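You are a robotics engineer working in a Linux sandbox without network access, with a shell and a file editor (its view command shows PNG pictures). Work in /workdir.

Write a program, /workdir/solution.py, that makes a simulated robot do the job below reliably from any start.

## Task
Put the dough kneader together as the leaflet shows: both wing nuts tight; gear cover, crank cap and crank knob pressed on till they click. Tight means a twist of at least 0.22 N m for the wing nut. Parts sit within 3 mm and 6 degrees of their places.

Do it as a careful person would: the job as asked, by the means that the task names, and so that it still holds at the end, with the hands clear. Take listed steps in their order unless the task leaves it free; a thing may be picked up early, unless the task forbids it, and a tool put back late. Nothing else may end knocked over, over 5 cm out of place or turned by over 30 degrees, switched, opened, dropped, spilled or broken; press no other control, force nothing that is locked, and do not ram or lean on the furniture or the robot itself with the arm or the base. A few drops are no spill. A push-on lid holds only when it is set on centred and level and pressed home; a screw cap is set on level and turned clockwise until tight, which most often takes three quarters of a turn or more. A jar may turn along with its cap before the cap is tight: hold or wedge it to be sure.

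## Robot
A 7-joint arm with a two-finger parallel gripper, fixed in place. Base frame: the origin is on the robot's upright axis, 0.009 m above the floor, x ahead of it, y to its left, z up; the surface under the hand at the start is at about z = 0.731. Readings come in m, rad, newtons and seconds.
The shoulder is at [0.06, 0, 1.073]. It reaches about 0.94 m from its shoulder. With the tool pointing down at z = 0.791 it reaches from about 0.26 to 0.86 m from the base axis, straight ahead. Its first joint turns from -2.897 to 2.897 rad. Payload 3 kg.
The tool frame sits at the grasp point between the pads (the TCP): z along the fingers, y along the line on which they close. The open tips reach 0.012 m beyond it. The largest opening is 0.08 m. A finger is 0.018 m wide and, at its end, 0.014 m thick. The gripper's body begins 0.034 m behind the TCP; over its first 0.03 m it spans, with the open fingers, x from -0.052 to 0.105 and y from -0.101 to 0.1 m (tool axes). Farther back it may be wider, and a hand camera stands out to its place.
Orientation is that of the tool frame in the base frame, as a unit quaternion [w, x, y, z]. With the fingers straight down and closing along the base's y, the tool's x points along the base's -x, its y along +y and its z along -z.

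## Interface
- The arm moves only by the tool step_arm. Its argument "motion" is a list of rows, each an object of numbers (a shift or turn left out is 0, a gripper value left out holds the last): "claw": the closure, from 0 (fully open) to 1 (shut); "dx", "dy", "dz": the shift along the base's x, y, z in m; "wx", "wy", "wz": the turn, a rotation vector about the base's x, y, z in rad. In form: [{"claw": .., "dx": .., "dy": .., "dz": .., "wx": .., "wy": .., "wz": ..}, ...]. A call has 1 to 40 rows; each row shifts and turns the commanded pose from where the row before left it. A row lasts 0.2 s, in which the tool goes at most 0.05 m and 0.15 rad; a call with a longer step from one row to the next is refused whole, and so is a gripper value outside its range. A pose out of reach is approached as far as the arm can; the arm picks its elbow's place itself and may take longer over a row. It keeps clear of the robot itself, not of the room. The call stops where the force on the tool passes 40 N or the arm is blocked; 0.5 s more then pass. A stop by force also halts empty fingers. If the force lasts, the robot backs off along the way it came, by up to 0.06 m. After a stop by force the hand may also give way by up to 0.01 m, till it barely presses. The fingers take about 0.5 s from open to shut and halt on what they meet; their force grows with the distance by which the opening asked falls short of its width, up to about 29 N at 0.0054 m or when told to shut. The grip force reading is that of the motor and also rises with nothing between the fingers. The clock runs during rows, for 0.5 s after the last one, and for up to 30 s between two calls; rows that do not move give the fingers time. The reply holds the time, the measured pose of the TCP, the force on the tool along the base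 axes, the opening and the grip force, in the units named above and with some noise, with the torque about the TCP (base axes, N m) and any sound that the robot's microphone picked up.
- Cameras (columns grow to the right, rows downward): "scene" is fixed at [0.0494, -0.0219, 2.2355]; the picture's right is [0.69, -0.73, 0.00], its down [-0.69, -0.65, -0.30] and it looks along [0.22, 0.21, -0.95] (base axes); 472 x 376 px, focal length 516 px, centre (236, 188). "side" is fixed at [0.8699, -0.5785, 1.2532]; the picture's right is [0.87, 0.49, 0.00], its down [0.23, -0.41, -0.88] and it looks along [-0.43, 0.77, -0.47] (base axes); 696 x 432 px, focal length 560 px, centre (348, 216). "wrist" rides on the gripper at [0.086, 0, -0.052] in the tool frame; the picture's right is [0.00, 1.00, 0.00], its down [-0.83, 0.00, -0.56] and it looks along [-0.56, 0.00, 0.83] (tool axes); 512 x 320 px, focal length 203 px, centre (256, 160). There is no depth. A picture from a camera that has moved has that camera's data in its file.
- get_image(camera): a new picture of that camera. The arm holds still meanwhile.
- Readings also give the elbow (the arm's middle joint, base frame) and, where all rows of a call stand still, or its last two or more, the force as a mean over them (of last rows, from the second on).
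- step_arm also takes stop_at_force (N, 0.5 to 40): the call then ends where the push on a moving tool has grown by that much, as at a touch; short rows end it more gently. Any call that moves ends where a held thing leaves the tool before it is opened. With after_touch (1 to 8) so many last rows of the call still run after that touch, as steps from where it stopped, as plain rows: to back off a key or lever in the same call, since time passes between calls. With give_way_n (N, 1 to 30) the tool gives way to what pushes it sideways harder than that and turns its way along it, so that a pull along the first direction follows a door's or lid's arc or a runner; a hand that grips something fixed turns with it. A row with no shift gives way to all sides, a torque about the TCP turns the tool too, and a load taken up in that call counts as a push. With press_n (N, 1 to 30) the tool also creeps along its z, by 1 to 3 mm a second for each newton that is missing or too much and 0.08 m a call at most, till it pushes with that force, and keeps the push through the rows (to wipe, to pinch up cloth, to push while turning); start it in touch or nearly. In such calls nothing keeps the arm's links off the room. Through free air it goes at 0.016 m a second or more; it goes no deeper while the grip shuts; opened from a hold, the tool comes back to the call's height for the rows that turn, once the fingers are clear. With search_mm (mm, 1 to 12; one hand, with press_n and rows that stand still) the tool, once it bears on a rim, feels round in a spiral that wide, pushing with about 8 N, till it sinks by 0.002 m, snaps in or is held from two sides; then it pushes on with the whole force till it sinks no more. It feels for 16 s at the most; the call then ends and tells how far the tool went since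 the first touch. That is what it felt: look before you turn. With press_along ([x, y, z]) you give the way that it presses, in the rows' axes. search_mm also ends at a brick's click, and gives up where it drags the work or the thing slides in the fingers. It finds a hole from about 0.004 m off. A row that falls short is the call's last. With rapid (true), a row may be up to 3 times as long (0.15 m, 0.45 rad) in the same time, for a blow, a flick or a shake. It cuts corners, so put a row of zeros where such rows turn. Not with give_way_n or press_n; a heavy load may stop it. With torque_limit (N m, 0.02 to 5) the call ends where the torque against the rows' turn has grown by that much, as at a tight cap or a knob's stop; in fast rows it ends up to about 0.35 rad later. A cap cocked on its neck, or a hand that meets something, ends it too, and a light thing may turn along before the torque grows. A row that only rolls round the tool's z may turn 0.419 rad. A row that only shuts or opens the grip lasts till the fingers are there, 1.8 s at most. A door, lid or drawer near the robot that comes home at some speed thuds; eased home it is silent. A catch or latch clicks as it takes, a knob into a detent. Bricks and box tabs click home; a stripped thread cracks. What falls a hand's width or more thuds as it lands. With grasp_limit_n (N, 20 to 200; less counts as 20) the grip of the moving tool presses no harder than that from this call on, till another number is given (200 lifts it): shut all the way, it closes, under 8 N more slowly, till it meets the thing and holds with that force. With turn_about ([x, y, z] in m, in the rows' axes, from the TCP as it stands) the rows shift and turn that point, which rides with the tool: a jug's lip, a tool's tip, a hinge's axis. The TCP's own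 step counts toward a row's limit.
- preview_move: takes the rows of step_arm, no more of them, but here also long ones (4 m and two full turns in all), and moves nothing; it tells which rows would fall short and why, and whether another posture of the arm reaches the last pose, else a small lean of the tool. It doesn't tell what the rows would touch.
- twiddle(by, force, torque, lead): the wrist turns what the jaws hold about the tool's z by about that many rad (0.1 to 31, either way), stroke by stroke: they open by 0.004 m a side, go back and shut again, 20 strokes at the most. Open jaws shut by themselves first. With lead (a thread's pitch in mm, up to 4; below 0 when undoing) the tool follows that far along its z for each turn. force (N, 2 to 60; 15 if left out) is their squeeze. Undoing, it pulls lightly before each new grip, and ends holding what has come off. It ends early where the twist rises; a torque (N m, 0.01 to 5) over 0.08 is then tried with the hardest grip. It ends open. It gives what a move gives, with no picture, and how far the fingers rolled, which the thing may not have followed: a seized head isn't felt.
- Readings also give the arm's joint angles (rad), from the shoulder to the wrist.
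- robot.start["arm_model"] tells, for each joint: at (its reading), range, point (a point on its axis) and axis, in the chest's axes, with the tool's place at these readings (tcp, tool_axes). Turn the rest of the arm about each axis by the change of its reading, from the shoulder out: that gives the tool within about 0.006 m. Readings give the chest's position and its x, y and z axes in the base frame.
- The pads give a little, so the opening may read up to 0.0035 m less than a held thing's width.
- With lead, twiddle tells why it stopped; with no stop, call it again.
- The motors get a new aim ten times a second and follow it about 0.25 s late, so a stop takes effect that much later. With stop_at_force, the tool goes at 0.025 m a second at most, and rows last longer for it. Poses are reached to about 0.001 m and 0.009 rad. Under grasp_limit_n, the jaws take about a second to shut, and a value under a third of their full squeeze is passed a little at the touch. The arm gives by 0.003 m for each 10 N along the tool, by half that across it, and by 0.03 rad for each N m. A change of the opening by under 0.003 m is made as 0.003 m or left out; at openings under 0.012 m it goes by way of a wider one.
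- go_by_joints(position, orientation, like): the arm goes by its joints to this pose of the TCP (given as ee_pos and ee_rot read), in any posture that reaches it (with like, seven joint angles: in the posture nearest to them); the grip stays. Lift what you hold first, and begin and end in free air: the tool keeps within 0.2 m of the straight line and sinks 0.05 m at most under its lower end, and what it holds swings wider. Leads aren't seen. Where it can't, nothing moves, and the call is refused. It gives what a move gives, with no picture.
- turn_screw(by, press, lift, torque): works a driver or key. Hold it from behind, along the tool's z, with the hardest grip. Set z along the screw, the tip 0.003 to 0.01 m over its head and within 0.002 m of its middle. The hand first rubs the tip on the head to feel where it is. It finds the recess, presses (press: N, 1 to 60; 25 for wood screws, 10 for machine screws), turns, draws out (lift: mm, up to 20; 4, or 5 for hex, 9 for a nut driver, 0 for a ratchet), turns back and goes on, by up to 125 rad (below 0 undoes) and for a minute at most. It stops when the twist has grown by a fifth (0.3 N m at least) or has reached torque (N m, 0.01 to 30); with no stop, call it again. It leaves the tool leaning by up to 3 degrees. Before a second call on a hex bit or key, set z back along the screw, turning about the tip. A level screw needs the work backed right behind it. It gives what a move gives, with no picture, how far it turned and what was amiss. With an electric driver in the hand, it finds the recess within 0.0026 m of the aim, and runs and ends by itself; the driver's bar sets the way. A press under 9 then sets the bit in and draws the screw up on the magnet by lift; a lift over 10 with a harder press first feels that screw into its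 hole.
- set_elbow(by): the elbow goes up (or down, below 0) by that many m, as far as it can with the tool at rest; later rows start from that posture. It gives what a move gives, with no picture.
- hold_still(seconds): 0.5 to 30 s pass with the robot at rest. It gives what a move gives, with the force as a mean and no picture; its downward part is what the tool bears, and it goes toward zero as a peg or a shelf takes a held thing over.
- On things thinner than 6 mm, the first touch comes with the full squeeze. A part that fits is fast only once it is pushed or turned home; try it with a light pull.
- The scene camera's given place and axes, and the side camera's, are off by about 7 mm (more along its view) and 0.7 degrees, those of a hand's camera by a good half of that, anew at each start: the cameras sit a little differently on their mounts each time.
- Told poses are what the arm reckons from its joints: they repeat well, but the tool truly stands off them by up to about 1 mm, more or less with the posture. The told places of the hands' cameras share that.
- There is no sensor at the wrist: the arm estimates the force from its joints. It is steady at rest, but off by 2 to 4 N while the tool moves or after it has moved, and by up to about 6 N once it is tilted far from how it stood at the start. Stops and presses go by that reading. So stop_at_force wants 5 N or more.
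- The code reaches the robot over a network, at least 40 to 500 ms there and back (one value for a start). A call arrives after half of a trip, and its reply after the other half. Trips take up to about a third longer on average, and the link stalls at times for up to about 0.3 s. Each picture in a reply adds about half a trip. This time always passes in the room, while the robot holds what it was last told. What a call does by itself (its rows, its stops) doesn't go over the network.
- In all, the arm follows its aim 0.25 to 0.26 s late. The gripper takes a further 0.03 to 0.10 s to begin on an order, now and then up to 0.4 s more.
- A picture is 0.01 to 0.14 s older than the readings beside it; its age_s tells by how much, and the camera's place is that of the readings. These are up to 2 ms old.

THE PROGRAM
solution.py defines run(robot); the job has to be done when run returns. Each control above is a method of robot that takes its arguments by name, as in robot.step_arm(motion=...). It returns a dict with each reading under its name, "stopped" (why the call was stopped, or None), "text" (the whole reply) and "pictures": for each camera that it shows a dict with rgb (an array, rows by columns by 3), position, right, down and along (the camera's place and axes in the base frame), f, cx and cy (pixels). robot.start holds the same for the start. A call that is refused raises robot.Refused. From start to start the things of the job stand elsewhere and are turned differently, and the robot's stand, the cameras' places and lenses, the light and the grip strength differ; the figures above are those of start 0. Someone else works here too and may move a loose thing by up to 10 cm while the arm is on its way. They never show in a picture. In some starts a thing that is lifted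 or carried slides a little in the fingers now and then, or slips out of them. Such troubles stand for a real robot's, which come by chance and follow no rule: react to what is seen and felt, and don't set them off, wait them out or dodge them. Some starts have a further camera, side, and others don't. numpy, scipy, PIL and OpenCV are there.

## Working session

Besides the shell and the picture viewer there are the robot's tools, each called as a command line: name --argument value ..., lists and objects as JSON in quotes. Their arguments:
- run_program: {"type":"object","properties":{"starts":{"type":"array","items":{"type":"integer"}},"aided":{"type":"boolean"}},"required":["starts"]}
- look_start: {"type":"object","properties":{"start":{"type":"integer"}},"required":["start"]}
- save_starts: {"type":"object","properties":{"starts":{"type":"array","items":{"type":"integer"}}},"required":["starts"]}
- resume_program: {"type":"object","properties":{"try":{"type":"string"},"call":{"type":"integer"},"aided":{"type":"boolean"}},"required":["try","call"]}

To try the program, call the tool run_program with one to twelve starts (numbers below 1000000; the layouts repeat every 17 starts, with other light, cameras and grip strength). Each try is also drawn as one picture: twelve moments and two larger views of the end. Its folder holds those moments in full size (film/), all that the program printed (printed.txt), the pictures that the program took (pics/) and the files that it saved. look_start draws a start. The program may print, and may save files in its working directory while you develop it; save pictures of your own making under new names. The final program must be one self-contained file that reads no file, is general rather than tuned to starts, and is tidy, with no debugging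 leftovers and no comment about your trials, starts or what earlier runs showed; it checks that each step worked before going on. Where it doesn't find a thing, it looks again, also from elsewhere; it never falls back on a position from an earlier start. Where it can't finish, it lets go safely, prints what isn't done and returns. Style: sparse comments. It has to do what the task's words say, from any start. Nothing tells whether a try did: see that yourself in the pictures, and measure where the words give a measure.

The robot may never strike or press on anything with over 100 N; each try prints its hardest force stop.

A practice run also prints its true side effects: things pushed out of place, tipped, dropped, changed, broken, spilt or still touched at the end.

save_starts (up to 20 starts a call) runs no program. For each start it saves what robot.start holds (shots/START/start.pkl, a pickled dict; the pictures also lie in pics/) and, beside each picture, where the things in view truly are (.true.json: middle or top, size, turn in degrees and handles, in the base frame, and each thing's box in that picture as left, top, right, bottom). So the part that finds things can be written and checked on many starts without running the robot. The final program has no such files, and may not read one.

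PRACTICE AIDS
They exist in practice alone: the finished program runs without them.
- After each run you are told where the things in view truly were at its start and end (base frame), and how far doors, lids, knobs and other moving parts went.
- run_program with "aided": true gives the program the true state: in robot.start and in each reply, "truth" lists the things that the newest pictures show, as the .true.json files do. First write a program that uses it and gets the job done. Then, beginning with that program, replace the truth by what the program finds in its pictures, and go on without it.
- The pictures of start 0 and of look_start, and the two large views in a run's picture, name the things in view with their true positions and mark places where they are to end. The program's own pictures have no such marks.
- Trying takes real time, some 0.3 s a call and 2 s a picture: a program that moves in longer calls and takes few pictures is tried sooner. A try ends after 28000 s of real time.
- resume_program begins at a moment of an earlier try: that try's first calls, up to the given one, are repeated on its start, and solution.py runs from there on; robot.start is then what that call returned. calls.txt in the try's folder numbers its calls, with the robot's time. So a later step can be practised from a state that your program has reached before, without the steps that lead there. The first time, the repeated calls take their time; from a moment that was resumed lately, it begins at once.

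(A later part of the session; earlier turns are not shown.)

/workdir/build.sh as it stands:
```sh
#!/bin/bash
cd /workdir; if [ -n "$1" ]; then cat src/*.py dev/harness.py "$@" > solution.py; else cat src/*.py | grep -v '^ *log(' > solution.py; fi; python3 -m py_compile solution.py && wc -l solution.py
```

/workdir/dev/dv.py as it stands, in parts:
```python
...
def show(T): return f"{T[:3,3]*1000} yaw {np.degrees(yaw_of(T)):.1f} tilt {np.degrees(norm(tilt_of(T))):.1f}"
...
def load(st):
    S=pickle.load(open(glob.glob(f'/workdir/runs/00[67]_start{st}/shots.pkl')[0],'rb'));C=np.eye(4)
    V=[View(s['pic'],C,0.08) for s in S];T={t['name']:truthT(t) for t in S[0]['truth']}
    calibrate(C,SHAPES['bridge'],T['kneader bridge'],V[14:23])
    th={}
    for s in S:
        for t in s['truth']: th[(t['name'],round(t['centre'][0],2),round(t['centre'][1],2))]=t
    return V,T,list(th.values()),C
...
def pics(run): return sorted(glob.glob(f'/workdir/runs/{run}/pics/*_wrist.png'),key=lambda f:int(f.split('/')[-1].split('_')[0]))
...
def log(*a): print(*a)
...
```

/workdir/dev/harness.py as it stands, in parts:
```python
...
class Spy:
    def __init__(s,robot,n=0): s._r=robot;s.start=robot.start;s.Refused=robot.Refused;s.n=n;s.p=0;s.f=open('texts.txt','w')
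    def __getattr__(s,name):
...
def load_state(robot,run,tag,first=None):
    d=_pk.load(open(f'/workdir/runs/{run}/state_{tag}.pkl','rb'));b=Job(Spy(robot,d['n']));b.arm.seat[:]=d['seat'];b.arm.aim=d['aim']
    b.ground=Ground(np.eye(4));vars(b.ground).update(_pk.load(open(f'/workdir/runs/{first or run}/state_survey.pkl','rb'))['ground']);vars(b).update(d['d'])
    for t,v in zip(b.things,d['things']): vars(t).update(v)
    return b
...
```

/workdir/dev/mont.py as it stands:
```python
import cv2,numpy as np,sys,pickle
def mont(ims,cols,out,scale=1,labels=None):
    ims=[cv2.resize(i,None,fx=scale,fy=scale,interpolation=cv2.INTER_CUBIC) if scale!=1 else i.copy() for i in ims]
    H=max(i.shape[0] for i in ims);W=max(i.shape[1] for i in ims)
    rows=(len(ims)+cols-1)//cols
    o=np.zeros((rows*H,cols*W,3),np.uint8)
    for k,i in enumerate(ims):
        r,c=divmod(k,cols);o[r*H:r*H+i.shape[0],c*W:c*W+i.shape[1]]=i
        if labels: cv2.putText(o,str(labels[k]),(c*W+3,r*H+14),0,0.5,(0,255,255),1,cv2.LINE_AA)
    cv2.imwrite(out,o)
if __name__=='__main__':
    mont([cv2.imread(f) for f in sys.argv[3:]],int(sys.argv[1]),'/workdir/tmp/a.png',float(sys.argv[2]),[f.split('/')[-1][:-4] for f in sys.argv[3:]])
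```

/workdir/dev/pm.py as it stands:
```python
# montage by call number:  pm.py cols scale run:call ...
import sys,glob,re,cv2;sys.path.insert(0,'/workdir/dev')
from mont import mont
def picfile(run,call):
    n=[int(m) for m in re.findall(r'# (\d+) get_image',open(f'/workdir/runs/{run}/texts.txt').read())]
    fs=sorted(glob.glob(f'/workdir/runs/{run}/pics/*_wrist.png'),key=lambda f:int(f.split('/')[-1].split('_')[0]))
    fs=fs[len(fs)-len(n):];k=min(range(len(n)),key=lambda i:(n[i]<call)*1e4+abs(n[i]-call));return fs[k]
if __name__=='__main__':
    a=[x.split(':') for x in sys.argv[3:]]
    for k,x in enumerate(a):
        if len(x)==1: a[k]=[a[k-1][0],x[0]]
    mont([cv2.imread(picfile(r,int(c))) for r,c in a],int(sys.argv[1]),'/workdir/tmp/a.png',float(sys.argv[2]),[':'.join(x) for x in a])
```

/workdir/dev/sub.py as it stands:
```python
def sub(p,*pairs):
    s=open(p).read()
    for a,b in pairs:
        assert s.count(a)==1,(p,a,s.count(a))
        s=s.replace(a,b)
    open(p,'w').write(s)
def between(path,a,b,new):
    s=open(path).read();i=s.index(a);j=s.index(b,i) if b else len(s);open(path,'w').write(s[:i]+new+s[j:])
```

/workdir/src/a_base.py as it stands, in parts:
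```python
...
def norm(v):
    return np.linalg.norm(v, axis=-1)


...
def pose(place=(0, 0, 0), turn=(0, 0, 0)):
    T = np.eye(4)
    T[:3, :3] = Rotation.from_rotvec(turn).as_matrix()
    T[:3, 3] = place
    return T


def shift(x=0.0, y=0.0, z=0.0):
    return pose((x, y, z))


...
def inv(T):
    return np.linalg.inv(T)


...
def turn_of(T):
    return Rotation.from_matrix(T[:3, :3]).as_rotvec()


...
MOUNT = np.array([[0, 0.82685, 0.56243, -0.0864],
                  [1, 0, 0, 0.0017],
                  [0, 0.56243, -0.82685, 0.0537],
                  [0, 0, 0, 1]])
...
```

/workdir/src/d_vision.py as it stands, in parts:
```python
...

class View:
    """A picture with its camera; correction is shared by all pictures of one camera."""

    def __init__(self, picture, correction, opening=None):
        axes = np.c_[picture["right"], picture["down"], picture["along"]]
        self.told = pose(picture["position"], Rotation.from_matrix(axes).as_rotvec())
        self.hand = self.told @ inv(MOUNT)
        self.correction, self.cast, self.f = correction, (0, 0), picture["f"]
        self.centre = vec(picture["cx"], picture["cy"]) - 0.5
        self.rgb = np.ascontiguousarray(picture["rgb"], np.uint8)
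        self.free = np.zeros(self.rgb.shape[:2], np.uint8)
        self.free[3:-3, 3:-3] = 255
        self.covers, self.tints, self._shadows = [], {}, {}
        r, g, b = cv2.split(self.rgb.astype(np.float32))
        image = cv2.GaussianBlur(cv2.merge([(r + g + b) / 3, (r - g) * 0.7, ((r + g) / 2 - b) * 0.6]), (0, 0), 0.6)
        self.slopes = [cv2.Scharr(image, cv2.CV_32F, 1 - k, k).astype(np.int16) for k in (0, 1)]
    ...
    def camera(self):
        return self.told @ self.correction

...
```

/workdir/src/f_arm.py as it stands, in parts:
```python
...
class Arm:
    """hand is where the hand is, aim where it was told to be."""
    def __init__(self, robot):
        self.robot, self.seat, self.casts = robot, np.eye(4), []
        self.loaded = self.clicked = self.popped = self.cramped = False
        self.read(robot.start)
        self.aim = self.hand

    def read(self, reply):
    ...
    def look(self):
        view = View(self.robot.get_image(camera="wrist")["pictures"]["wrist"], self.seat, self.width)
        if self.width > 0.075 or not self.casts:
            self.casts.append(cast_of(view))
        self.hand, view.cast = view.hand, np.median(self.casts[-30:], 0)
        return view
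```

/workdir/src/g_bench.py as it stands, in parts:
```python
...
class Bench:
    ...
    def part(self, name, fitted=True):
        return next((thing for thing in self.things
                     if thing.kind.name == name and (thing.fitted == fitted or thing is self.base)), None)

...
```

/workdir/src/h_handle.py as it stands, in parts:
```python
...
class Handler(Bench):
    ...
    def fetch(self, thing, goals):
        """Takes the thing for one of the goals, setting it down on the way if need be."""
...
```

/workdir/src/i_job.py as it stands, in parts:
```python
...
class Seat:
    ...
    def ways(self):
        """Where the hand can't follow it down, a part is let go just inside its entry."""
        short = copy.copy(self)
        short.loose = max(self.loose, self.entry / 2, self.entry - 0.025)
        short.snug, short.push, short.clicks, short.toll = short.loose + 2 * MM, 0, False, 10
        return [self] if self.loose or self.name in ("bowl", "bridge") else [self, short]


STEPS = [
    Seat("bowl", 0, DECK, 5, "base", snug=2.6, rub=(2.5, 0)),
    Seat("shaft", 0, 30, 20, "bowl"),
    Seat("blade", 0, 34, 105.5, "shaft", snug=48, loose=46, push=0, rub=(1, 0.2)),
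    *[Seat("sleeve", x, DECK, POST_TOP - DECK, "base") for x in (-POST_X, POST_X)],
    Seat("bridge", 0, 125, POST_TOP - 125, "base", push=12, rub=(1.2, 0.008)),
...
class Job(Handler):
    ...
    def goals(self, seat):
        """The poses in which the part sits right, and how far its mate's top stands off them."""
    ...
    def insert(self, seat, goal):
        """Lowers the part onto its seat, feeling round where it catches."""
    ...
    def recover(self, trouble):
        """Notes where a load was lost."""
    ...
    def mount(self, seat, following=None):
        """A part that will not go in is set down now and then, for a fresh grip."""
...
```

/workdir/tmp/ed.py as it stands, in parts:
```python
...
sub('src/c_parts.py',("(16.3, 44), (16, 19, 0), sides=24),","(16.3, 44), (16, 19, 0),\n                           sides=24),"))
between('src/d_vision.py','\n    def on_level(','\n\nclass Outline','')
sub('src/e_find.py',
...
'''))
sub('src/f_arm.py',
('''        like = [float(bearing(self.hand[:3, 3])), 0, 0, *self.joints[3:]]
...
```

View /workdir/runs/059_start151/film.png

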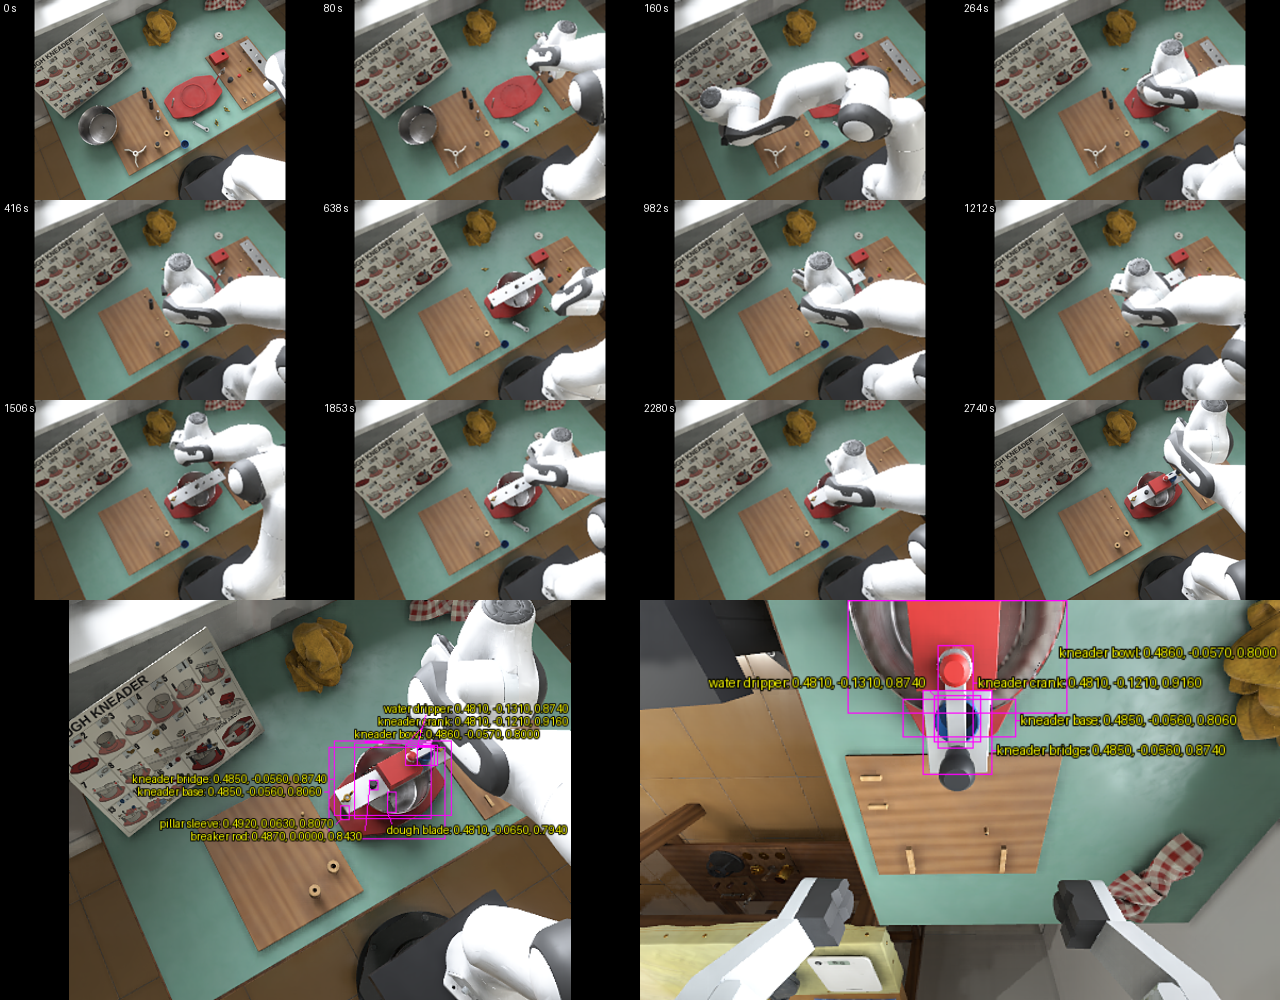

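```bash
cd /workdir; cat > tmp/where.py <<'E'
import sys;sys.path.insert(0,'dev')
from dv import *
run=sys.argv[1];fs=pics(run)[1:];calls=[l.split() for l in open(f'runs/{run}/calls.txt') if 'get_image' in l]
last=None
for k,(f,c) in enumerate(zip(fs,calls)):
    v=json.load(open(f[:-4]+'.json'));axes=np.c_[v["right"], v["down"], v["along"]]
    H=pose(v["position"], Rotation.from_matrix(axes).as_rotvec())@inv(MOUNT)
    if int(sys.argv[2])<=k<=int(sys.argv[3]) and (last is None or norm((H-last)[:2,3])>0.02): print(f'p{k+1} c{c[0]} t{float(c[1]):.0f}',H[:3,3].round(2),end='; ')
    last=H
E
python3 tmp/where.py 059_start151 18 300; grep -v "step_arm\|get_image" runs/059_start151/calls.txt | tr '\n' ';' | cut -c1-900
```

```text
p19 c40 t46 [ 0.61 -0.42  0.98]; p20 c42 t80 [ 0.51 -0.25  0.84]; p23 c48 t101 [ 0.35 -0.08  0.81]; p26 c54 t112 [ 0.32 -0.07  0.78]; p28 c64 t147 [ 0.49 -0.05  0.89]; p31 c70 t160 [0.58 0.39 0.88]; p34 c77 t183 [0.6  0.32 0.87]; p36 c83 t197 [ 0.56 -0.09  0.87]; p39 c101 t224 [ 0.49 -0.06  0.88]; p42 c107 t235 [0.48 0.15 0.91]; p47 c119 t261 [ 0.49 -0.05  0.93]; p53 c139 t296 [0.4  0.32 0.83]; p58 c154 t326 [ 0.49 -0.06  0.95]; p64 c173 t361 [0.49 0.06 0.9 ]; p67 c179 t372 [0.61 0.14 0.89]; p72 c192 t401 [0.49 0.06 1.  ]; p78 c212 t443 [ 0.48 -0.18  0.9 ]; p81 c218 t455 [0.55 0.15 0.89]; p86 c230 t482 [ 0.48 -0.18  1.  ]; p92 c252 t522 [ 0.49 -0.06  0.93]; p95 c259 t536 [ 0.45 -0.44  0.82]; p100 c273 t566 [ 0.49 -0.06  0.91]; p106 c295 t606 [0.49 0.06 0.91]; p109 c301 t619 [ 0.33 -0.25  0.81]; p114 c314 t647 [0.49 0.06 0.91]; p120 c334 t681 [ 0.48 -0.18  0.91]; p123 c340 t694 [ 0.33 -0.31  0.81]; p128 c353 t721 [ 0.48 -0.18  0.91]; p134 c371 t748 [0.49 0.06 0.93]; p137 c378 t761 [ 0.35 -0.15  0.86]; p140 c385 t782 [ 0.43 -0.2   0.96]; p141 c387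 t784 [ 0.39 -0.08  0.96]; p142 c389 t785 [ 0.31 -0.14  0.95]; p143 c391 t787 [ 0.31 -0.24  0.96]; p144 c393 t792 [ 0.36 -0.07  0.88]; p147 c402 t814 [0.49 0.06 0.93]; p150 c408 t826 [ 0.36 -0.08  0.88]; p153 c417 t847 [0.49 0.06 0.93]; p156 c423 t859 [ 0.36 -0.07  0.88]; p159 c432 t881 [0.49 0.06 0.93]; p162 c438 t892 [ 0.36 -0.07  0.88]; p165 c447 t914 [0.49 0.06 0.93]; p168 c453 t926 [ 0.36 -0.07  0.88]; p171 c462 t948 [0.49 0.06 0.93]; p174 c468 t959 [ 0.36 -0.07  0.88]; p177 c477 t982 [0.49 0.06 0.93]; p180 c483 t994 [ 0.36 -0.07  0.88]; p183 c496 t1034 [ 0.35 -0.11  0.88]; p186 c504 t1065 [ 0.35 -0.13  0.77]; p187 c511 t1077 [0.49 0.06 0.93]; p190 c517 t1089 [ 0.35 -0.11  0.88]; p195 c535 t1141 [ 0.7  -0.14  0.81]; p200 c547 t1166 [0.49 0.06 0.92]; p219 c645 t1340 [ 0.48 -0.18  0.93]; p222 c651 t1352 [ 0.68 -0.02  0.81]; p227 c667 t1383 [ 0.48 -0.18  0.93]; p230 c674 t1394 [ 0.66 -0.15  0.96]; p231 c676 t1396 [ 0.6  -0.04  0.96]; p232 c678 t1398 [ 0.49 -0.11  0.96]; p233 c680 t1400 [ 0.56 -0.22  0.96]; p234 c682 t1405 [ 0.6  -0.11  0.88]; p239 c698 t1448 [ 0.48 -0.18  0.93]; p242 c706 t1461 [ 0.72 -0.15  0.97]; p243 c709 t1464 [ 0.68 -0.05  0.96]; p244 c711 t1466 [ 0.58 -0.12  0.96]; p245 c713 t1468 [ 0.64 -0.23  0.96]; p246 c715 t1485 [ 0.67 -0.15  0.81]; p251 c733 t1534 [0.69 0.03 0.81]; p255 c748 t1574 [ 0.48 -0.18  0.93]; p258 c756 t1586 [0.74 0.03 0.97]; p259 c759 t1589 [0.69 0.12 0.96]; p260 c761 t1591 [0.6  0.02 0.96]; p261 c763 t1593 [ 0.69 -0.07  0.96]; p262 c765 t1608 [0.69 0.05 0.81]; p267 c785 t1662 [ 0.71 -0.    0.81]; p270 c794 t1688 [ 0.71 -0.03  0.78]; p275 c814 t1739 [ 0.74 -0.    0.98]; p276 c816 t1741 [0.71 0.09 0.96]; p277 c818 t1742 [ 0.62 -0.    0.96]; p278 c820 t1744 [ 0.71 -0.09  0.96]; p279 c822 t1760 [ 0.71 -0.03  0.81]; p284 c844 t1814 [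 0.71 -0.    0.81]; p289 c857 t1846 [ 0.48 -0.18  0.92]; 3 3.7 s set_elbow;29 35.4 s set_elbow;75 169.8 s set_elbow;144 305.2 s set_elbow;184 381.9 s set_elbow;257 530.5 s set_elbow;264 545.7 s set_elbow;345 702.1 s set_elbow;376 757.1 s set_elbow;398 801.9 s set_elbow;413 835.3 s set_elbow;428 868.9 s set_elbow;443 902.6 s set_elbow;458 935.7 s set_elbow;473 969.8 s set_elbow;488 1003.3 s set_elbow;501 1044.6 s set_elbow;522 1099.3 s set_elbow;656 1361.2 s set_elbow;687 1415.2 s set_elbow;705 1460.8 s set_elbow;708 1464.1 s set_elbow;720 1494.3 s set_elbow;738 1542.9 s set_elbow;755 1586.2 s set_elbow;758 1589.0 s set_elbow;770 1617.2 s set_elbow;779 1648.4 s set_elbow;790 1670.4 s set_elbow;792 1685.8 s set_elbow;811 1726.6 s set_elbow;827 1768.3 s set_elbow;829 1779.8 s set_elbow;849 1822.3 s set_elbow;961 2035.4 s set_elbow;1000 2113.7 s set_elbow;1028 2164.0 s set_elbow;1035 2179.1 s set_elbow;1060 2227.8 s set_elbow;1067 2242.8 s set_elb
```

```bash
cd /workdir; cat > tmp/e.py <<'E'
import sys;sys.path.insert(0,'dev')
from sub import sub
sub('src/d_vision.py',('''class View:
    """A picture with its camera; correction is shared by all pictures of one camera."""

    def __init__(self, picture, correction, opening=None):
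        axes = np.c_[picture["right"], picture["down"], picture["along"]]
        self.told = pose(picture["position"], Rotation.from_matrix(axes).as_rotvec())
        self.hand = self.told @ inv(MOUNT)
''','''def camera_of(picture):
    axes = np.c_[picture["right"], picture["down"], picture["along"]]
    return pose(picture["position"], Rotation.from_matrix(axes).as_rotvec())


class View:
    """A picture with its camera; correction is shared by all pictures of one camera."""

    def __init__(self, picture, correction, opening=None, mount=MOUNT):
        self.told = camera_of(picture)
        self.hand = self.told @ inv(mount)
'''))
sub('src/f_arm.py',('''        self.read(robot.start)
        self.aim = self.hand
''','''        self.read(robot.start)
        self.aim, self.mount = self.hand, inv(self.hand) @ camera_of(robot.start["pictures"]["wrist"])
'''),('self.seat, self.width)','self.seat, self.width, self.mount)'))
sub('dev/harness.py',("s._r=robot;s.start=robot.start;","s._r=robot;s.start=robot.start if n==0 else {**robot.hold_still(seconds=0.5),'pictures':robot.get_image(camera='wrist')['pictures']};"))
E
python3 tmp/e.py; python3 - <<'E'
import sys;sys.path.insert(0,'dev')
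from dv import *
for f in sorted(glob.glob('shots/*/start.pkl')):
    class R: start=pickle.load(open(f,'rb'))
    D=Arm(R).mount@inv(MOUNT);print(f[6:-10],D[:3,3]*1000,np.degrees(turn_of(D)),end=' | ')
E
cat > tmp/res.py <<'E'
def run(robot):
    b=load_state(robot,'060_start151',7);b.arm.aim=b.arm.hand
    n=b.part('nut',False);log(show(n.T));n.T[:2,3]=(0.36,-0.075);n.fallen=True
    seat=STEPS[8]
    for k in range(2):
        try: b.fetch(n,[(shift(z=way.loose) @ goal, way.toll) for way in seat.ways() for goal in b.goals(seat)[0]]);break
        except Trouble as t: b.recover(t)
E
./build.sh tmp/res.py
```

```text
0 [ 0.09  0.26 -0.11] [-0.01  0.01  0.05] | 1 [0.02 0.25 0.3 ] [-0.05 -0.13  0.11] | 10 [-0.11  0.24  0.19] [ 0.11  0.01 -0.04] | 102 [ 0.18 -0.25 -0.14] [-0.01  0.02 -0.03] | 103 [-0.16  0.15 -0.04] [ 0.05 -0.04  0.07] | 104 [-0.05 -0.22 -0.17] [ 0.09  0.04 -0.14] | 105 [-0.05  0.05 -0.19] [ 0.09  0.06 -0.02] | 106 [-0.02 -0.29  0.13] [-0.04  0.03 -0.05] | 107 [0.27 0.1  0.25] [ 0.03 -0.08  0.03] | 108 [ 0.1   0.32 -0.1 ] [ 0.09 -0.   -0.04] | 109 [-0.01  0.28 -0.18] [-0.07  0.12  0.03] | 11 [-0.08  0.17  0.07] [ 0.09  0.09 -0.01] | 110 [0.12 0.01 0.03] [ 0.05 -0.02 -0.02] | 111 [0.11 0.13 0.2 ] [ 0.04 -0.    0.05] | 112 [ 0.12  0.16 -0.13] [ 0.06 -0.03 -0.1 ] | 113 [ 0.17 -0.04  0.05] [-0.06  0.03  0.01] | 116 [-1.19 -0.13 -0.59] [-0.03 -0.01 -0.  ] | 117 [-0.03  0.27  0.15] [-0.04 -0.08  0.01] | 118 [-0.04 -0.05  0.04] [-0.02  0.04  0.05] | 12 [ 0.11 -0.02 -0.04] [ 0.01 -0.02 -0.02] | 13 [-0.17  0.12  0.35] [ 0.02 -0.03  0.  ] | 14 [ 0.12 -0.1  -0.13] [-0.08 -0.03  0.05] | 15 [ 0.12 -0.11 -0.13] [-0.06 -0.02  0.03] | 16 [ 0.11 -0.09  0.12] [ 0.05 -0.02  0.02] | 2 [ 0.14  0.22 -0.3 ] [ 0.04 -0.04  0.04] | 3 [ 0.08  0.23 -0.23] [-0.09  0.14  0.02] | 4 [-0.18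 -0.   -0.06] [-0.08  0.07  0.09] | 5 [-0.21 -0.32  0.39] [-0.05 -0.11 -0.09] | 6 [ 0.1  -0.21 -0.26] [ 0.03  0.1  -0.03] | 7 [ 0.32 -0.11  0.14] [-0.07 -0.03 -0.03] | 75 [-0.02 -0.27 -0.04] [ 0.08  0.02 -0.03] | 8 [-0.06 -0.14  0.2 ] [-0.11  0.07  0.04] | 80 [-0.05 -0.1  -0.11] [-0.04 -0.06 -0.05] | 82 [ 0.09 -0.04 -0.06] [-0.07  0.02 -0.1 ] | 9 [-0.47 -0.4  -0.01] [-0.07  0.08 -0.07] | 93 [-0.1   0.19  0.01] [0.03 0.11 0.02] | 99 [ 0.2  0.1 -0.2] [-0.02  0.    0.08] | 2186 solution.py
```

resume_program --try "059_start151" --call 398

```text
start 151: the program ran to its end; ended at 883 s after 34 calls; force stops 0; side effects: kn nut1 is still touched; picture: runs/061_start151/film.png
truly, at the start (base frame, m): kneader base middle [0.486, -0.056, 0.806], turned -93.0 degrees; kneader bowl middle [0.582, 0.389, 0.787], turned 120.0 degrees; drive shaft middle [0.482, 0.149, 0.808], turned -93.0 degrees; dough blade middle [0.391, 0.31, 0.768], turned -93.0 degrees; pillar sleeve middle [0.612, 0.142, 0.795], turned -93.0 degrees; pillar sleeve middle [0.547, 0.146, 0.795], turned -93.0 degrees; kneader bridge middle [0.454, -0.445, 0.769], turned -3.0 degrees; post washer middle [0.334, -0.253, 0.751], turned -93.0 degrees; post washer middle [0.331, -0.308, 0.751], turned -93.0 degrees; brass bush middle [0.448, -0.375, 0.751], turned -93.0 degrees; large gear middle [0.697, -0.375, 0.744], turned 111.0 degrees; steel pinion middle [0.512, -0.252, 0.771], turned 83.0 degrees; kneader crank middle [0.345, 0.0, 0.748], turned 26.0 degrees; breaker rod middle [0.376, 0.22, 0.783], turned -93.0 degrees; water dripper middle [0.315, 0.116, 0.757], turned 106.0 degrees; wing nut middle [0.319, -0.073, 0.744], turned 158.0 degrees
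truly, at the end (base frame, m): kneader base middle [0.486, -0.056, 0.806], turned -93.0 degrees; kneader bowl middle [0.486, -0.057, 0.8], turned 175.0 degrees; drive shaft middle [0.486, -0.057, 0.83], turned -147.0 degrees; dough blade middle [0.481, -0.067, 0.794], turned -87.0 degrees; pillar sleeve middle [0.492, 0.063, 0.807], turned -75.0 degrees; pillar sleeve middle [0.479, -0.176, 0.807], turned -68.0 degrees; kneader bridge middle [0.486, -0.056, 0.874], turned -93.0 degrees; post washer middle [0.492, 0.064, 0.868], turned 169.0 degrees; post washer middle [0.479, -0.176, 0.868], turned 167.0 degrees; brass bush middle [0.448, -0.375, 0.751], turned -93.0 degrees; large gear middle [0.697, -0.375, 0.744], turned 111.0 degrees; steel pinion middle [0.512, -0.252, 0.771], turned 83.0 degrees; kneader crank middle [0.345, 0.0, 0.748], turned 26.0 degrees; breaker rod middle [0.376, 0.22, 0.783], turned -93.0 degrees; water dripper middle [0.315, 0.116, 0.757], turned 106.0 degrees; wing nut middle [0.684, -0.022, 0.744], turned -120.0 degrees
```

```bash
cd /workdir; cut -c1-420 runs/061_start151/log.txt | head -40
```

```text
[ 345.93 -152.19  734.62] yaw 14.7 tilt [ 0. -0.]
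  closeup nut [ 0.34 -0.01 -0.71] yaw 11.8 tilt [0. 0.] 1.06
  rescan nut [  25.86 -124.22   -1.17] yaw 119.9 tilt [0. 0.] 1.06 [1.06 1.06 0.57 0.54 0.61 0.52 0.52 0.54 0.78]
  grasp nut 110.0 [ -3.53  -0.   -16.74] yaw -0.0 tilt [ 0. 22.] cost 15.2 roll 0.71 lean 22 w 16 False
   tight [ 50.74 -18.96  70.22] yaw -0.0 tilt [0. 0.]
  in place nut [ 1.22 -0.05 -0.01] yaw 0.0 tilt [ 0. -0.] 1.18
  closed 6.4 0.0147 [ 0.   0.3 -1.3] [-0.04 -0.01  0.06] yaw -0.2 tilt [0.1 0.4]
   track [-0.01 -0.15  1.81] yaw -0.2 tilt [0.1 0.6] [0.66 0.65 0.66 0.3  0.41 0.65] 0.0147
  spot [ 75.5  196.05   0.41] yaw -176.7 tilt [0. 0.] 2.7 hand lean 23
   tight [ 3.74 -0.03  8.96] yaw -0.0 tilt [ 0. -0.]
  closeup nut [ 1.07  0.02 -0.22] yaw 9.0 tilt [0. 0.] 1.09
  grasp nut -1.3 [ -0.   0. -14.] yaw 0.0 tilt [ 0. -0.] cost 0.0 roll 1.95 lean 0 w 16 True
  in place nut [-0.47  0.27 -0.02] yaw -0.7 tilt [ 0. -0.] 1.28
  closed 10.0 0.015 [0.3 1.  0.5] [-0.35 -0.11  0.24] yaw -0.2 tilt [-0.3  0. ]
   track [ 0.04 -0.15 -0.01] yaw -0.2 tilt [-0.1 -0.6] [0.62 0.62 0.62 0.32 0.63 0.62] 0.015
```

```bash
cd /workdir && grep -n "MOUNT\|camera_of\|\.mount\|mount" src/*.py && cat build.sh && cat tmp/short.py && cat tmp/full.py
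```

```text
src/a_base.py:107:MOUNT = np.array([[0, 0.82685, 0.56243, -0.0864],
src/a_base.py:127:    return leaning(target, yaw, lean) @ pose(-MOUNT[:3, 3] - MOUNT[:3, 2] * distance)
src/d_vision.py:25:def camera_of(picture):
src/d_vision.py:33:    def __init__(self, picture, correction, opening=None, mount=MOUNT):
src/d_vision.py:34:        self.told = camera_of(picture)
src/d_vision.py:35:        self.hand = self.told @ inv(mount)
src/f_arm.py:130:        self.aim, self.mount = self.hand, inv(self.hand) @ camera_of(robot.start["pictures"]["wrist"])
src/f_arm.py:232:        view = View(self.robot.get_image(camera="wrist")["pictures"]["wrist"], self.seat, self.width, self.mount)
src/i_job.py:352:    def mount(self, seat, following=None):
src/i_job.py:380:            job.mount(*to_do[:2])
#!/bin/bash
cd /workdir; if [ -n "$1" ]; then cat src/*.py dev/harness.py "$@" > solution.py; else cat src/*.py | grep -v '^ *log(' > solution.py; fi; python3 -m py_compile solution.py && wc -l solution.py
def run(robot):
    try:
        b=Job(Spy(robot));b.survey();save_state(b,'survey');b.gather()
        for k in range(3):
            save_state(b,k-1);b.mount(*STEPS[k:k+2])
    except Exception:
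        import traceback;log('FAILED',traceback.format_exc())
_run=run
def run(robot):
    try: _run(Spy(robot))
    except Exception:
        import traceback;log('FAILED',traceback.format_exc())
```

```bash
cd /workdir && cat src/a_base.py && cat src/f_arm.py
```

```text
"""Assembles the dough kneader, steering by the hand camera and by touch.

The parts are found by fitting edge models to the pictures. In the leaflet's order, each one is looked at closely,
taken, measured in the fingers, felt into its seat and checked. Lengths are in m unless a note says mm.
"""
import contextlib
import copy
import functools
import itertools
import re

import cv2
import numpy as np
from scipy.ndimage import maximum_filter
from scipy.spatial import ConvexHull, cKDTree
from scipy.spatial.transform import Rotation

MM = 0.001
TURN = 2 * np.pi
UP = np.array([0.0, 0.0, 1.0])


# ---------------------------------------------------------------- poses

def vec(*values):
    return np.array(values, float)


def second(pair):
    return pair[1]


def cheapest(options, extra):
    """The (option, cost) that is best once extra(option), which is slow to work out, is added."""
    best = None, np.inf
    for option, cost in sorted(options, key=second):
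        if cost < best[1]:
            best = min(best, (option, cost + extra(option)), key=second)
    return best


def norm(v):
    return np.linalg.norm(v, axis=-1)


def unit(v):
    return v / np.maximum(norm(v), 1e-12)[..., None]


def wrap(angle, period=TURN):
    return (angle + period / 2) % period - period / 2


def heading(angle):
    return vec(np.cos(angle), np.sin(angle), 0)


def pose(place=(0, 0, 0), turn=(0, 0, 0)):
    T = np.eye(4)
    T[:3, :3] = Rotation.from_rotvec(turn).as_matrix()
    T[:3, 3] = place
    return T


def shift(x=0.0, y=0.0, z=0.0):
    return pose((x, y, z))


def spin(angle):
    return pose(turn=(0, 0, angle))


def inv(T):
    return np.linalg.inv(T)


def apply(T, points):
    return points @ T[:3, :3].T + T[:3, 3]


def turn_of(T):
    return Rotation.from_matrix(T[:3, :3]).as_rotvec()


def tilt_of(T):
    """The shortest turn that takes the vertical to the frame's z."""
    axis = np.cross(UP, T[:3, 2]) + (1e-9, 0, 0)
    return unit(axis) * np.arctan2(norm(axis), T[2, 2])


def yaw_of(T):
    level = pose(turn=-tilt_of(T)) @ T
    return np.arctan2(level[1, 0], level[0, 0])


def alike(a, b, distance, angle):
    return norm(a[:3, 3] - b[:3, 3]) < distance and norm(turn_of(inv(a) @ b)) < angle


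def standing(place, yaw=0.0, tilt=(0, 0, 0)):
    return pose(place, tilt) @ spin(yaw)


# A "hand" frame is the tool frame turned over: z up the fingers, x away from the camera.
FLIP = pose(turn=(0, np.pi, 0))
SHOULDER = vec(0.06, 0, 1.073)
MOUNT = np.array([[0, 0.82685, 0.56243, -0.0864],
                  [1, 0, 0, 0.0017],
                  [0, 0.56243, -0.82685, 0.0537],
                  [0, 0, 0, 1]])


def bearing(place):
    return np.arctan2(place[1] - SHOULDER[1], place[0] - SHOULDER[0])


def radius(place):
    return norm(place[:2] - SHOULDER[:2])


def leaning(place, yaw, lean):
    """A hand whose fingers point ahead by the angle lean."""
    return standing(place, yaw) @ pose(turn=(0, -lean, 0))


def viewing(target, yaw, lean, distance):
    return leaning(target, yaw, lean) @ pose(-MOUNT[:3, 3] - MOUNT[:3, 2] * distance)




# ---------------------------------------------------------------- the arm

ROLLS = (-1.85, 3.45)
STROKE = (3.3, -1.65)
BODY = MM * np.array([((-25, -103, 34), (25, 103, 60)), ((-34, -104, 60), (34, 104, 125)),
                      ((25, -20, 41), (53, 20, 86)), ((-72, -8, 68), (-34, 8, 100)),
                      ((-96, -18, 47), (-70, 18, 85)), ((-109, -18, 56), (-96, 18, 85)),
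                      ((-47, -91, 107), (47, 47, 150)), ((-55, -55, 150), (55, 55, 300))])
BODY_CORNERS = np.vstack([box_corners(*box) for box in BODY])
FOREARM = MM * np.array([(0, 0, 55), (0, 85, 48), (-50, 80, 45), (-100, 70, 45), (-150, 50, 50), (-200, 25, 55),
                         (-270, 0, 60)])


class Trouble(Exception):
    """A step did not go as planned."""


class Lost(Trouble):
    """Trying again will not help."""


def roll_of(T):
    """The hand's yaw against the arm's bearing, on the side that the last joint can take."""
    return 0.785 + wrap(yaw_of(T) - bearing(T[:3, 3]) - 0.785)


def wrist_of(T):
    """About where the forearm ends."""
    flange = apply(T, UP * 0.207)
    ahead = unit(flange - SHOULDER)
    return flange - 0.088 * unit(ahead - T[:3, 2] * (ahead @ T[:3, 2]))


def overreach(T):
    """How much too far, or below 0 too near, the hand is."""
    distance = norm(wrist_of(T) - SHOULDER)
    return distance - np.clip(distance, 0.22, 0.7175)


def in_reach(T):
    return ROLLS[0] < roll_of(T) < ROLLS[1] and not overreach(T)


def reachable(T):
    """T, moved along the arm's bearing as far as need be."""
    for _ in range(8):
        excess = overreach(T)
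        if not excess:
            break
        T = pose(-1.1 * excess * heading(bearing(T[:3, 3]))) @ T
    return T


def hand_boxes(opening):
    return np.r_[finger_boxes(opening), BODY]


def lowest(T, boxes):
    return T[2, 3] + (boxes * T[2, :3]).min(1).sum(1).min()


def room(points, T, boxes):
    """The gap between the points and the boxes of a hand at T."""
    local = apply(inv(T), points[norm(points[:, :2] - T[:2, 3]) < 0.3])
    local = local[((local > boxes[:, 0].min(0) - 0.04) & (local < boxes[:, 1].max(0) + 0.04)).all(1)]
    gaps = np.maximum(boxes[:, None, 0] - local, local - boxes[:, None, 1])
    return (norm(np.maximum(gaps, 0)) + np.minimum(gaps.max(2), 0)).min(initial=0.04)


class Forearm:
    """About where the forearm is for a hand at T and an elbow on that side. It bulges along the wrist's hinge."""

    def __init__(self, T, elbow=SHOULDER + UP):
        flange, down = apply(T, UP * 0.207), -T[:3, 2]
        left, ahead = heading(bearing(flange) + np.pi / 2), unit(flange - SHOULDER)
        for _ in range(3):
            hinge = np.cross(ahead, down)
            self.bend = hinge @ left
            hinge = unit(hinge + left * max(0.1 - self.bend, 0))
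            crook = unit(np.cross(down, hinge))
            wrist = flange - 0.088 * crook
            span, out = norm(wrist - SHOULDER), unit(wrist - SHOULDER)
            spread = 0.21 + np.arccos(np.clip((0.393 ** 2 + span ** 2 - 0.327 ** 2) / (2 * 0.393 * span), -1, 1))
            aside = unit(np.cross(out, np.cross(out, elbow - SHOULDER)))
            ahead = unit(ahead / 2 + out * np.cos(spread) + aside * np.sin(spread))
        self.roll = 0.785 + wrap(-np.arctan2(crook @ T[:3, 1], crook @ T[:3, 0]) - 0.785)
        self.balls = wrist + FOREARM[:, :2] @ (ahead, hinge)

    def room(self, points, floor):
        high = points[points[:, 2] > self.balls[:, 2].min() - 0.08]
        gaps = norm(high[:, None] - self.balls).min(0, initial=1)
        return (np.minimum(gaps, self.balls[:, 2] - floor) - FOREARM[:, 2]).min()


def leeway(points, T, floor):
    """The forearm's room, to whichever side the arm lets its elbow hang."""
    left = heading(bearing(T[:3, 3]) + np.pi / 2)
    return min(Forearm(T, SHOULDER + UP + side * left).room(points, floor) for side in (-0.5, 0, 0.5))


def at_level(T, z):
    return shift(z=z - T[2, 3]) @ T


def straight(start, end, stride, turn=0.12):
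    way, axis = end[:3, 3] - start[:3, 3], turn_of(inv(start) @ end)
    count = int(np.ceil(max(norm(way) / stride, norm(axis) / turn, 1)))
    return [pose(way * part) @ start @ pose(turn=axis * part) for part in np.arange(1, count + 1) / count]


def swing(start, end, stride, turn):
    """A path round the robot's upright axis."""
    a, b = (np.r_[radius(T[:3, 3]), bearing(T[:3, 3]), T[2, 3], bearing(T[:3, 3]) + roll_of(T), tilt_of(T)]
            for T in (start, end))
    way = b - a
    count = int(np.ceil(max(norm(way[:3] * (1, max(a[0], b[0]), 1)) / stride, norm(way[3:]) / turn, 1)))
    return [standing(SHOULDER * (1, 1, 0) + c[0] * heading(c[1]) + UP * c[2], c[3], c[4:])
            for c in a + np.outer(np.arange(1, count + 1) / count, way)]


class Arm:
    """hand is where the hand is, aim where it was told to be."""

    def __init__(self, robot):
        self.robot, self.seat, self.casts = robot, np.eye(4), []
        self.loaded = self.clicked = self.popped = self.cramped = False
        self.read(robot.start)
        self.aim, self.mount = self.hand, inv(self.hand) @ camera_of(robot.start["pictures"]["wrist"])

    def read(self, reply):
        self.text = reply.get("text", "")
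        log(setattr(self, 'reply', reply)) if 0 else setattr(self, 'reply', reply)
        self.stopped = reply.get("stopped") or ("fell short" if "short by" in self.text else None)
        self.elbow, self.joints = vec(*reply["elbow"]), reply["joint angles"]
        self.hand = pose(reply["ee_pos"], Rotation.from_quat(np.roll(reply["ee_rot"], -1)).as_rotvec()) @ FLIP
        self.force, self.torque, self.width = vec(*reply["ft_force"]), vec(*reply["ft_torque"]), reply["grip_width"]
        self.clicked |= bool(re.search("heard:.*(snap|click)", self.text))
        self.popped |= bool(re.search("heard:.*pop", self.text))
        self.cramped |= "robot's body" in self.text

    def rows(self, path):
        """The rows for a path, in round numbers, and the pose at which they end."""
        rows, T = [], self.aim
        for goal in path:
            way, turn = np.round(goal[:3, 3] - T[:3, 3], 4), np.round(turn_of(goal @ inv(T)), 3)
            T = pose(T[:3, 3] + way, turn) @ pose(turn=turn_of(T))
            rows.append(dict(zip(("dx", "dy", "dz", "wx", "wy", "wz"), map(float, np.r_[way, turn]))))
        return rows, T

    def follow(self, path, opening=None, **options):
        """Runs along the poses; False if the arm stopped on the way."""
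        scale = 3 if options.get("rapid") else 1
        path = [T for ends in zip([self.aim] + path, path) for T in straight(*ends, 0.049 * scale, 0.147 * scale)]
        for first in range(0, len(path), 40):
            leg = [self.aim] + path[first:first + 40]
            rows, self.aim = self.rows(leg[1:])
            if opening is not None:
                rows[0]["claw"] = float(np.clip(1 - opening / 0.08, 0, 1))
            self.read(self.robot.step_arm(motion=rows, **options))
            if self.stopped and "line" not in self.stopped:
                self.aim = self.hand
            elif self.stopped or "press_n" in options:
                z = self.hand[2, 3] - max(self.force[2], 0) * 0.3 * MM
                if self.stopped:
                    self.aim = min(leg, key=lambda T: norm((T - at_level(self.hand, z))[:3, 3]))
                self.aim = at_level(self.aim, z)
            if not alike(self.aim, self.hand, 6 * MM, 0.04):
                self.aim = self.hand
            if self.loaded and self.width < 1 * MM:
                self.loaded = False
                raise Trouble("the part slipped out of the fingers")
            if self.stopped:
                return False
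        return True

    def trust(self, share):
        """In free air, takes part of the hand's miss as an error of the aim."""
        miss = inv(self.aim) @ self.hand
        self.aim = self.aim @ pose(share * miss[:3, 3], share * turn_of(miss))

    def line(self, T, stride=0.012, **options):
        return self.follow(straight(self.aim, T, stride) + [T], **options)

    def rise(self, height, stride=0.012, **options):
        return self.line(shift(z=height) @ self.aim, stride, **options)

    def withdraw(self, distance):
        """Backs away along the fingers."""
        T = reachable(self.aim @ shift(z=distance))
        return any(self.line(T, stride * MM) for stride in (8, 3, 3))

    def settle(self, T, points=np.zeros((1, 3)), tolerance=0.3 * MM):
        """Brings the hand to T so that these points of it are closely in place."""
        for _ in range(5):
            if not self.follow(straight(self.aim, shift(z=2 * MM) @ T, 4 * MM) + [T] * 3, stop_at_force=12):
                return False
            self.trust(0.6)
            if norm((apply(self.hand, points) - apply(T, points))[:, :2]).max() < tolerance:
                break
        return True

    def jaws(self, opening, **options):
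        self.follow([self.aim], opening, **options)

    def press(self, force, rows=6):
        self.follow([self.aim] * rows, press_n=force, press_along=[0, 0, -1])

    def ease(self):
        if self.force[2] > 14:
            self.press(5)

    def raise_elbow(self):
        aside = (self.elbow - SHOULDER) @ heading(bearing(wrist_of(self.hand)) + np.pi / 2)
        if abs(aside) > 0.04:
            self.read(self.robot.set_elbow(by=0.3))
            self.aim = self.hand

    def sweep(self, T, **options):
        """Goes to T by the joints; the hand has to be in free air."""
        orientation = np.roll(Rotation.from_rotvec(turn_of(T @ FLIP)).as_quat(), 1)
        with contextlib.suppress(self.robot.Refused):
            self.read(self.robot.go_by_joints(position=T[:3, 3].tolist(), orientation=orientation.tolist(), **options))
            self.aim = self.hand

    def untwist(self):
        """Turns the upper arm back to the middle of its range."""
        self.sweep(self.hand, like=[float(bearing(self.hand[:3, 3])), 0, 0, *self.joints[3:]])

    def look(self):
        view = View(self.robot.get_image(camera="wrist")["pictures"]["wrist"], self.seat, self.width, self.mount)
        if self.width > 0.075 or not self.casts:
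            self.casts.append(cast_of(view))
        self.hand, view.cast = view.hand, np.median(self.casts[-30:], 0)
        return view
```

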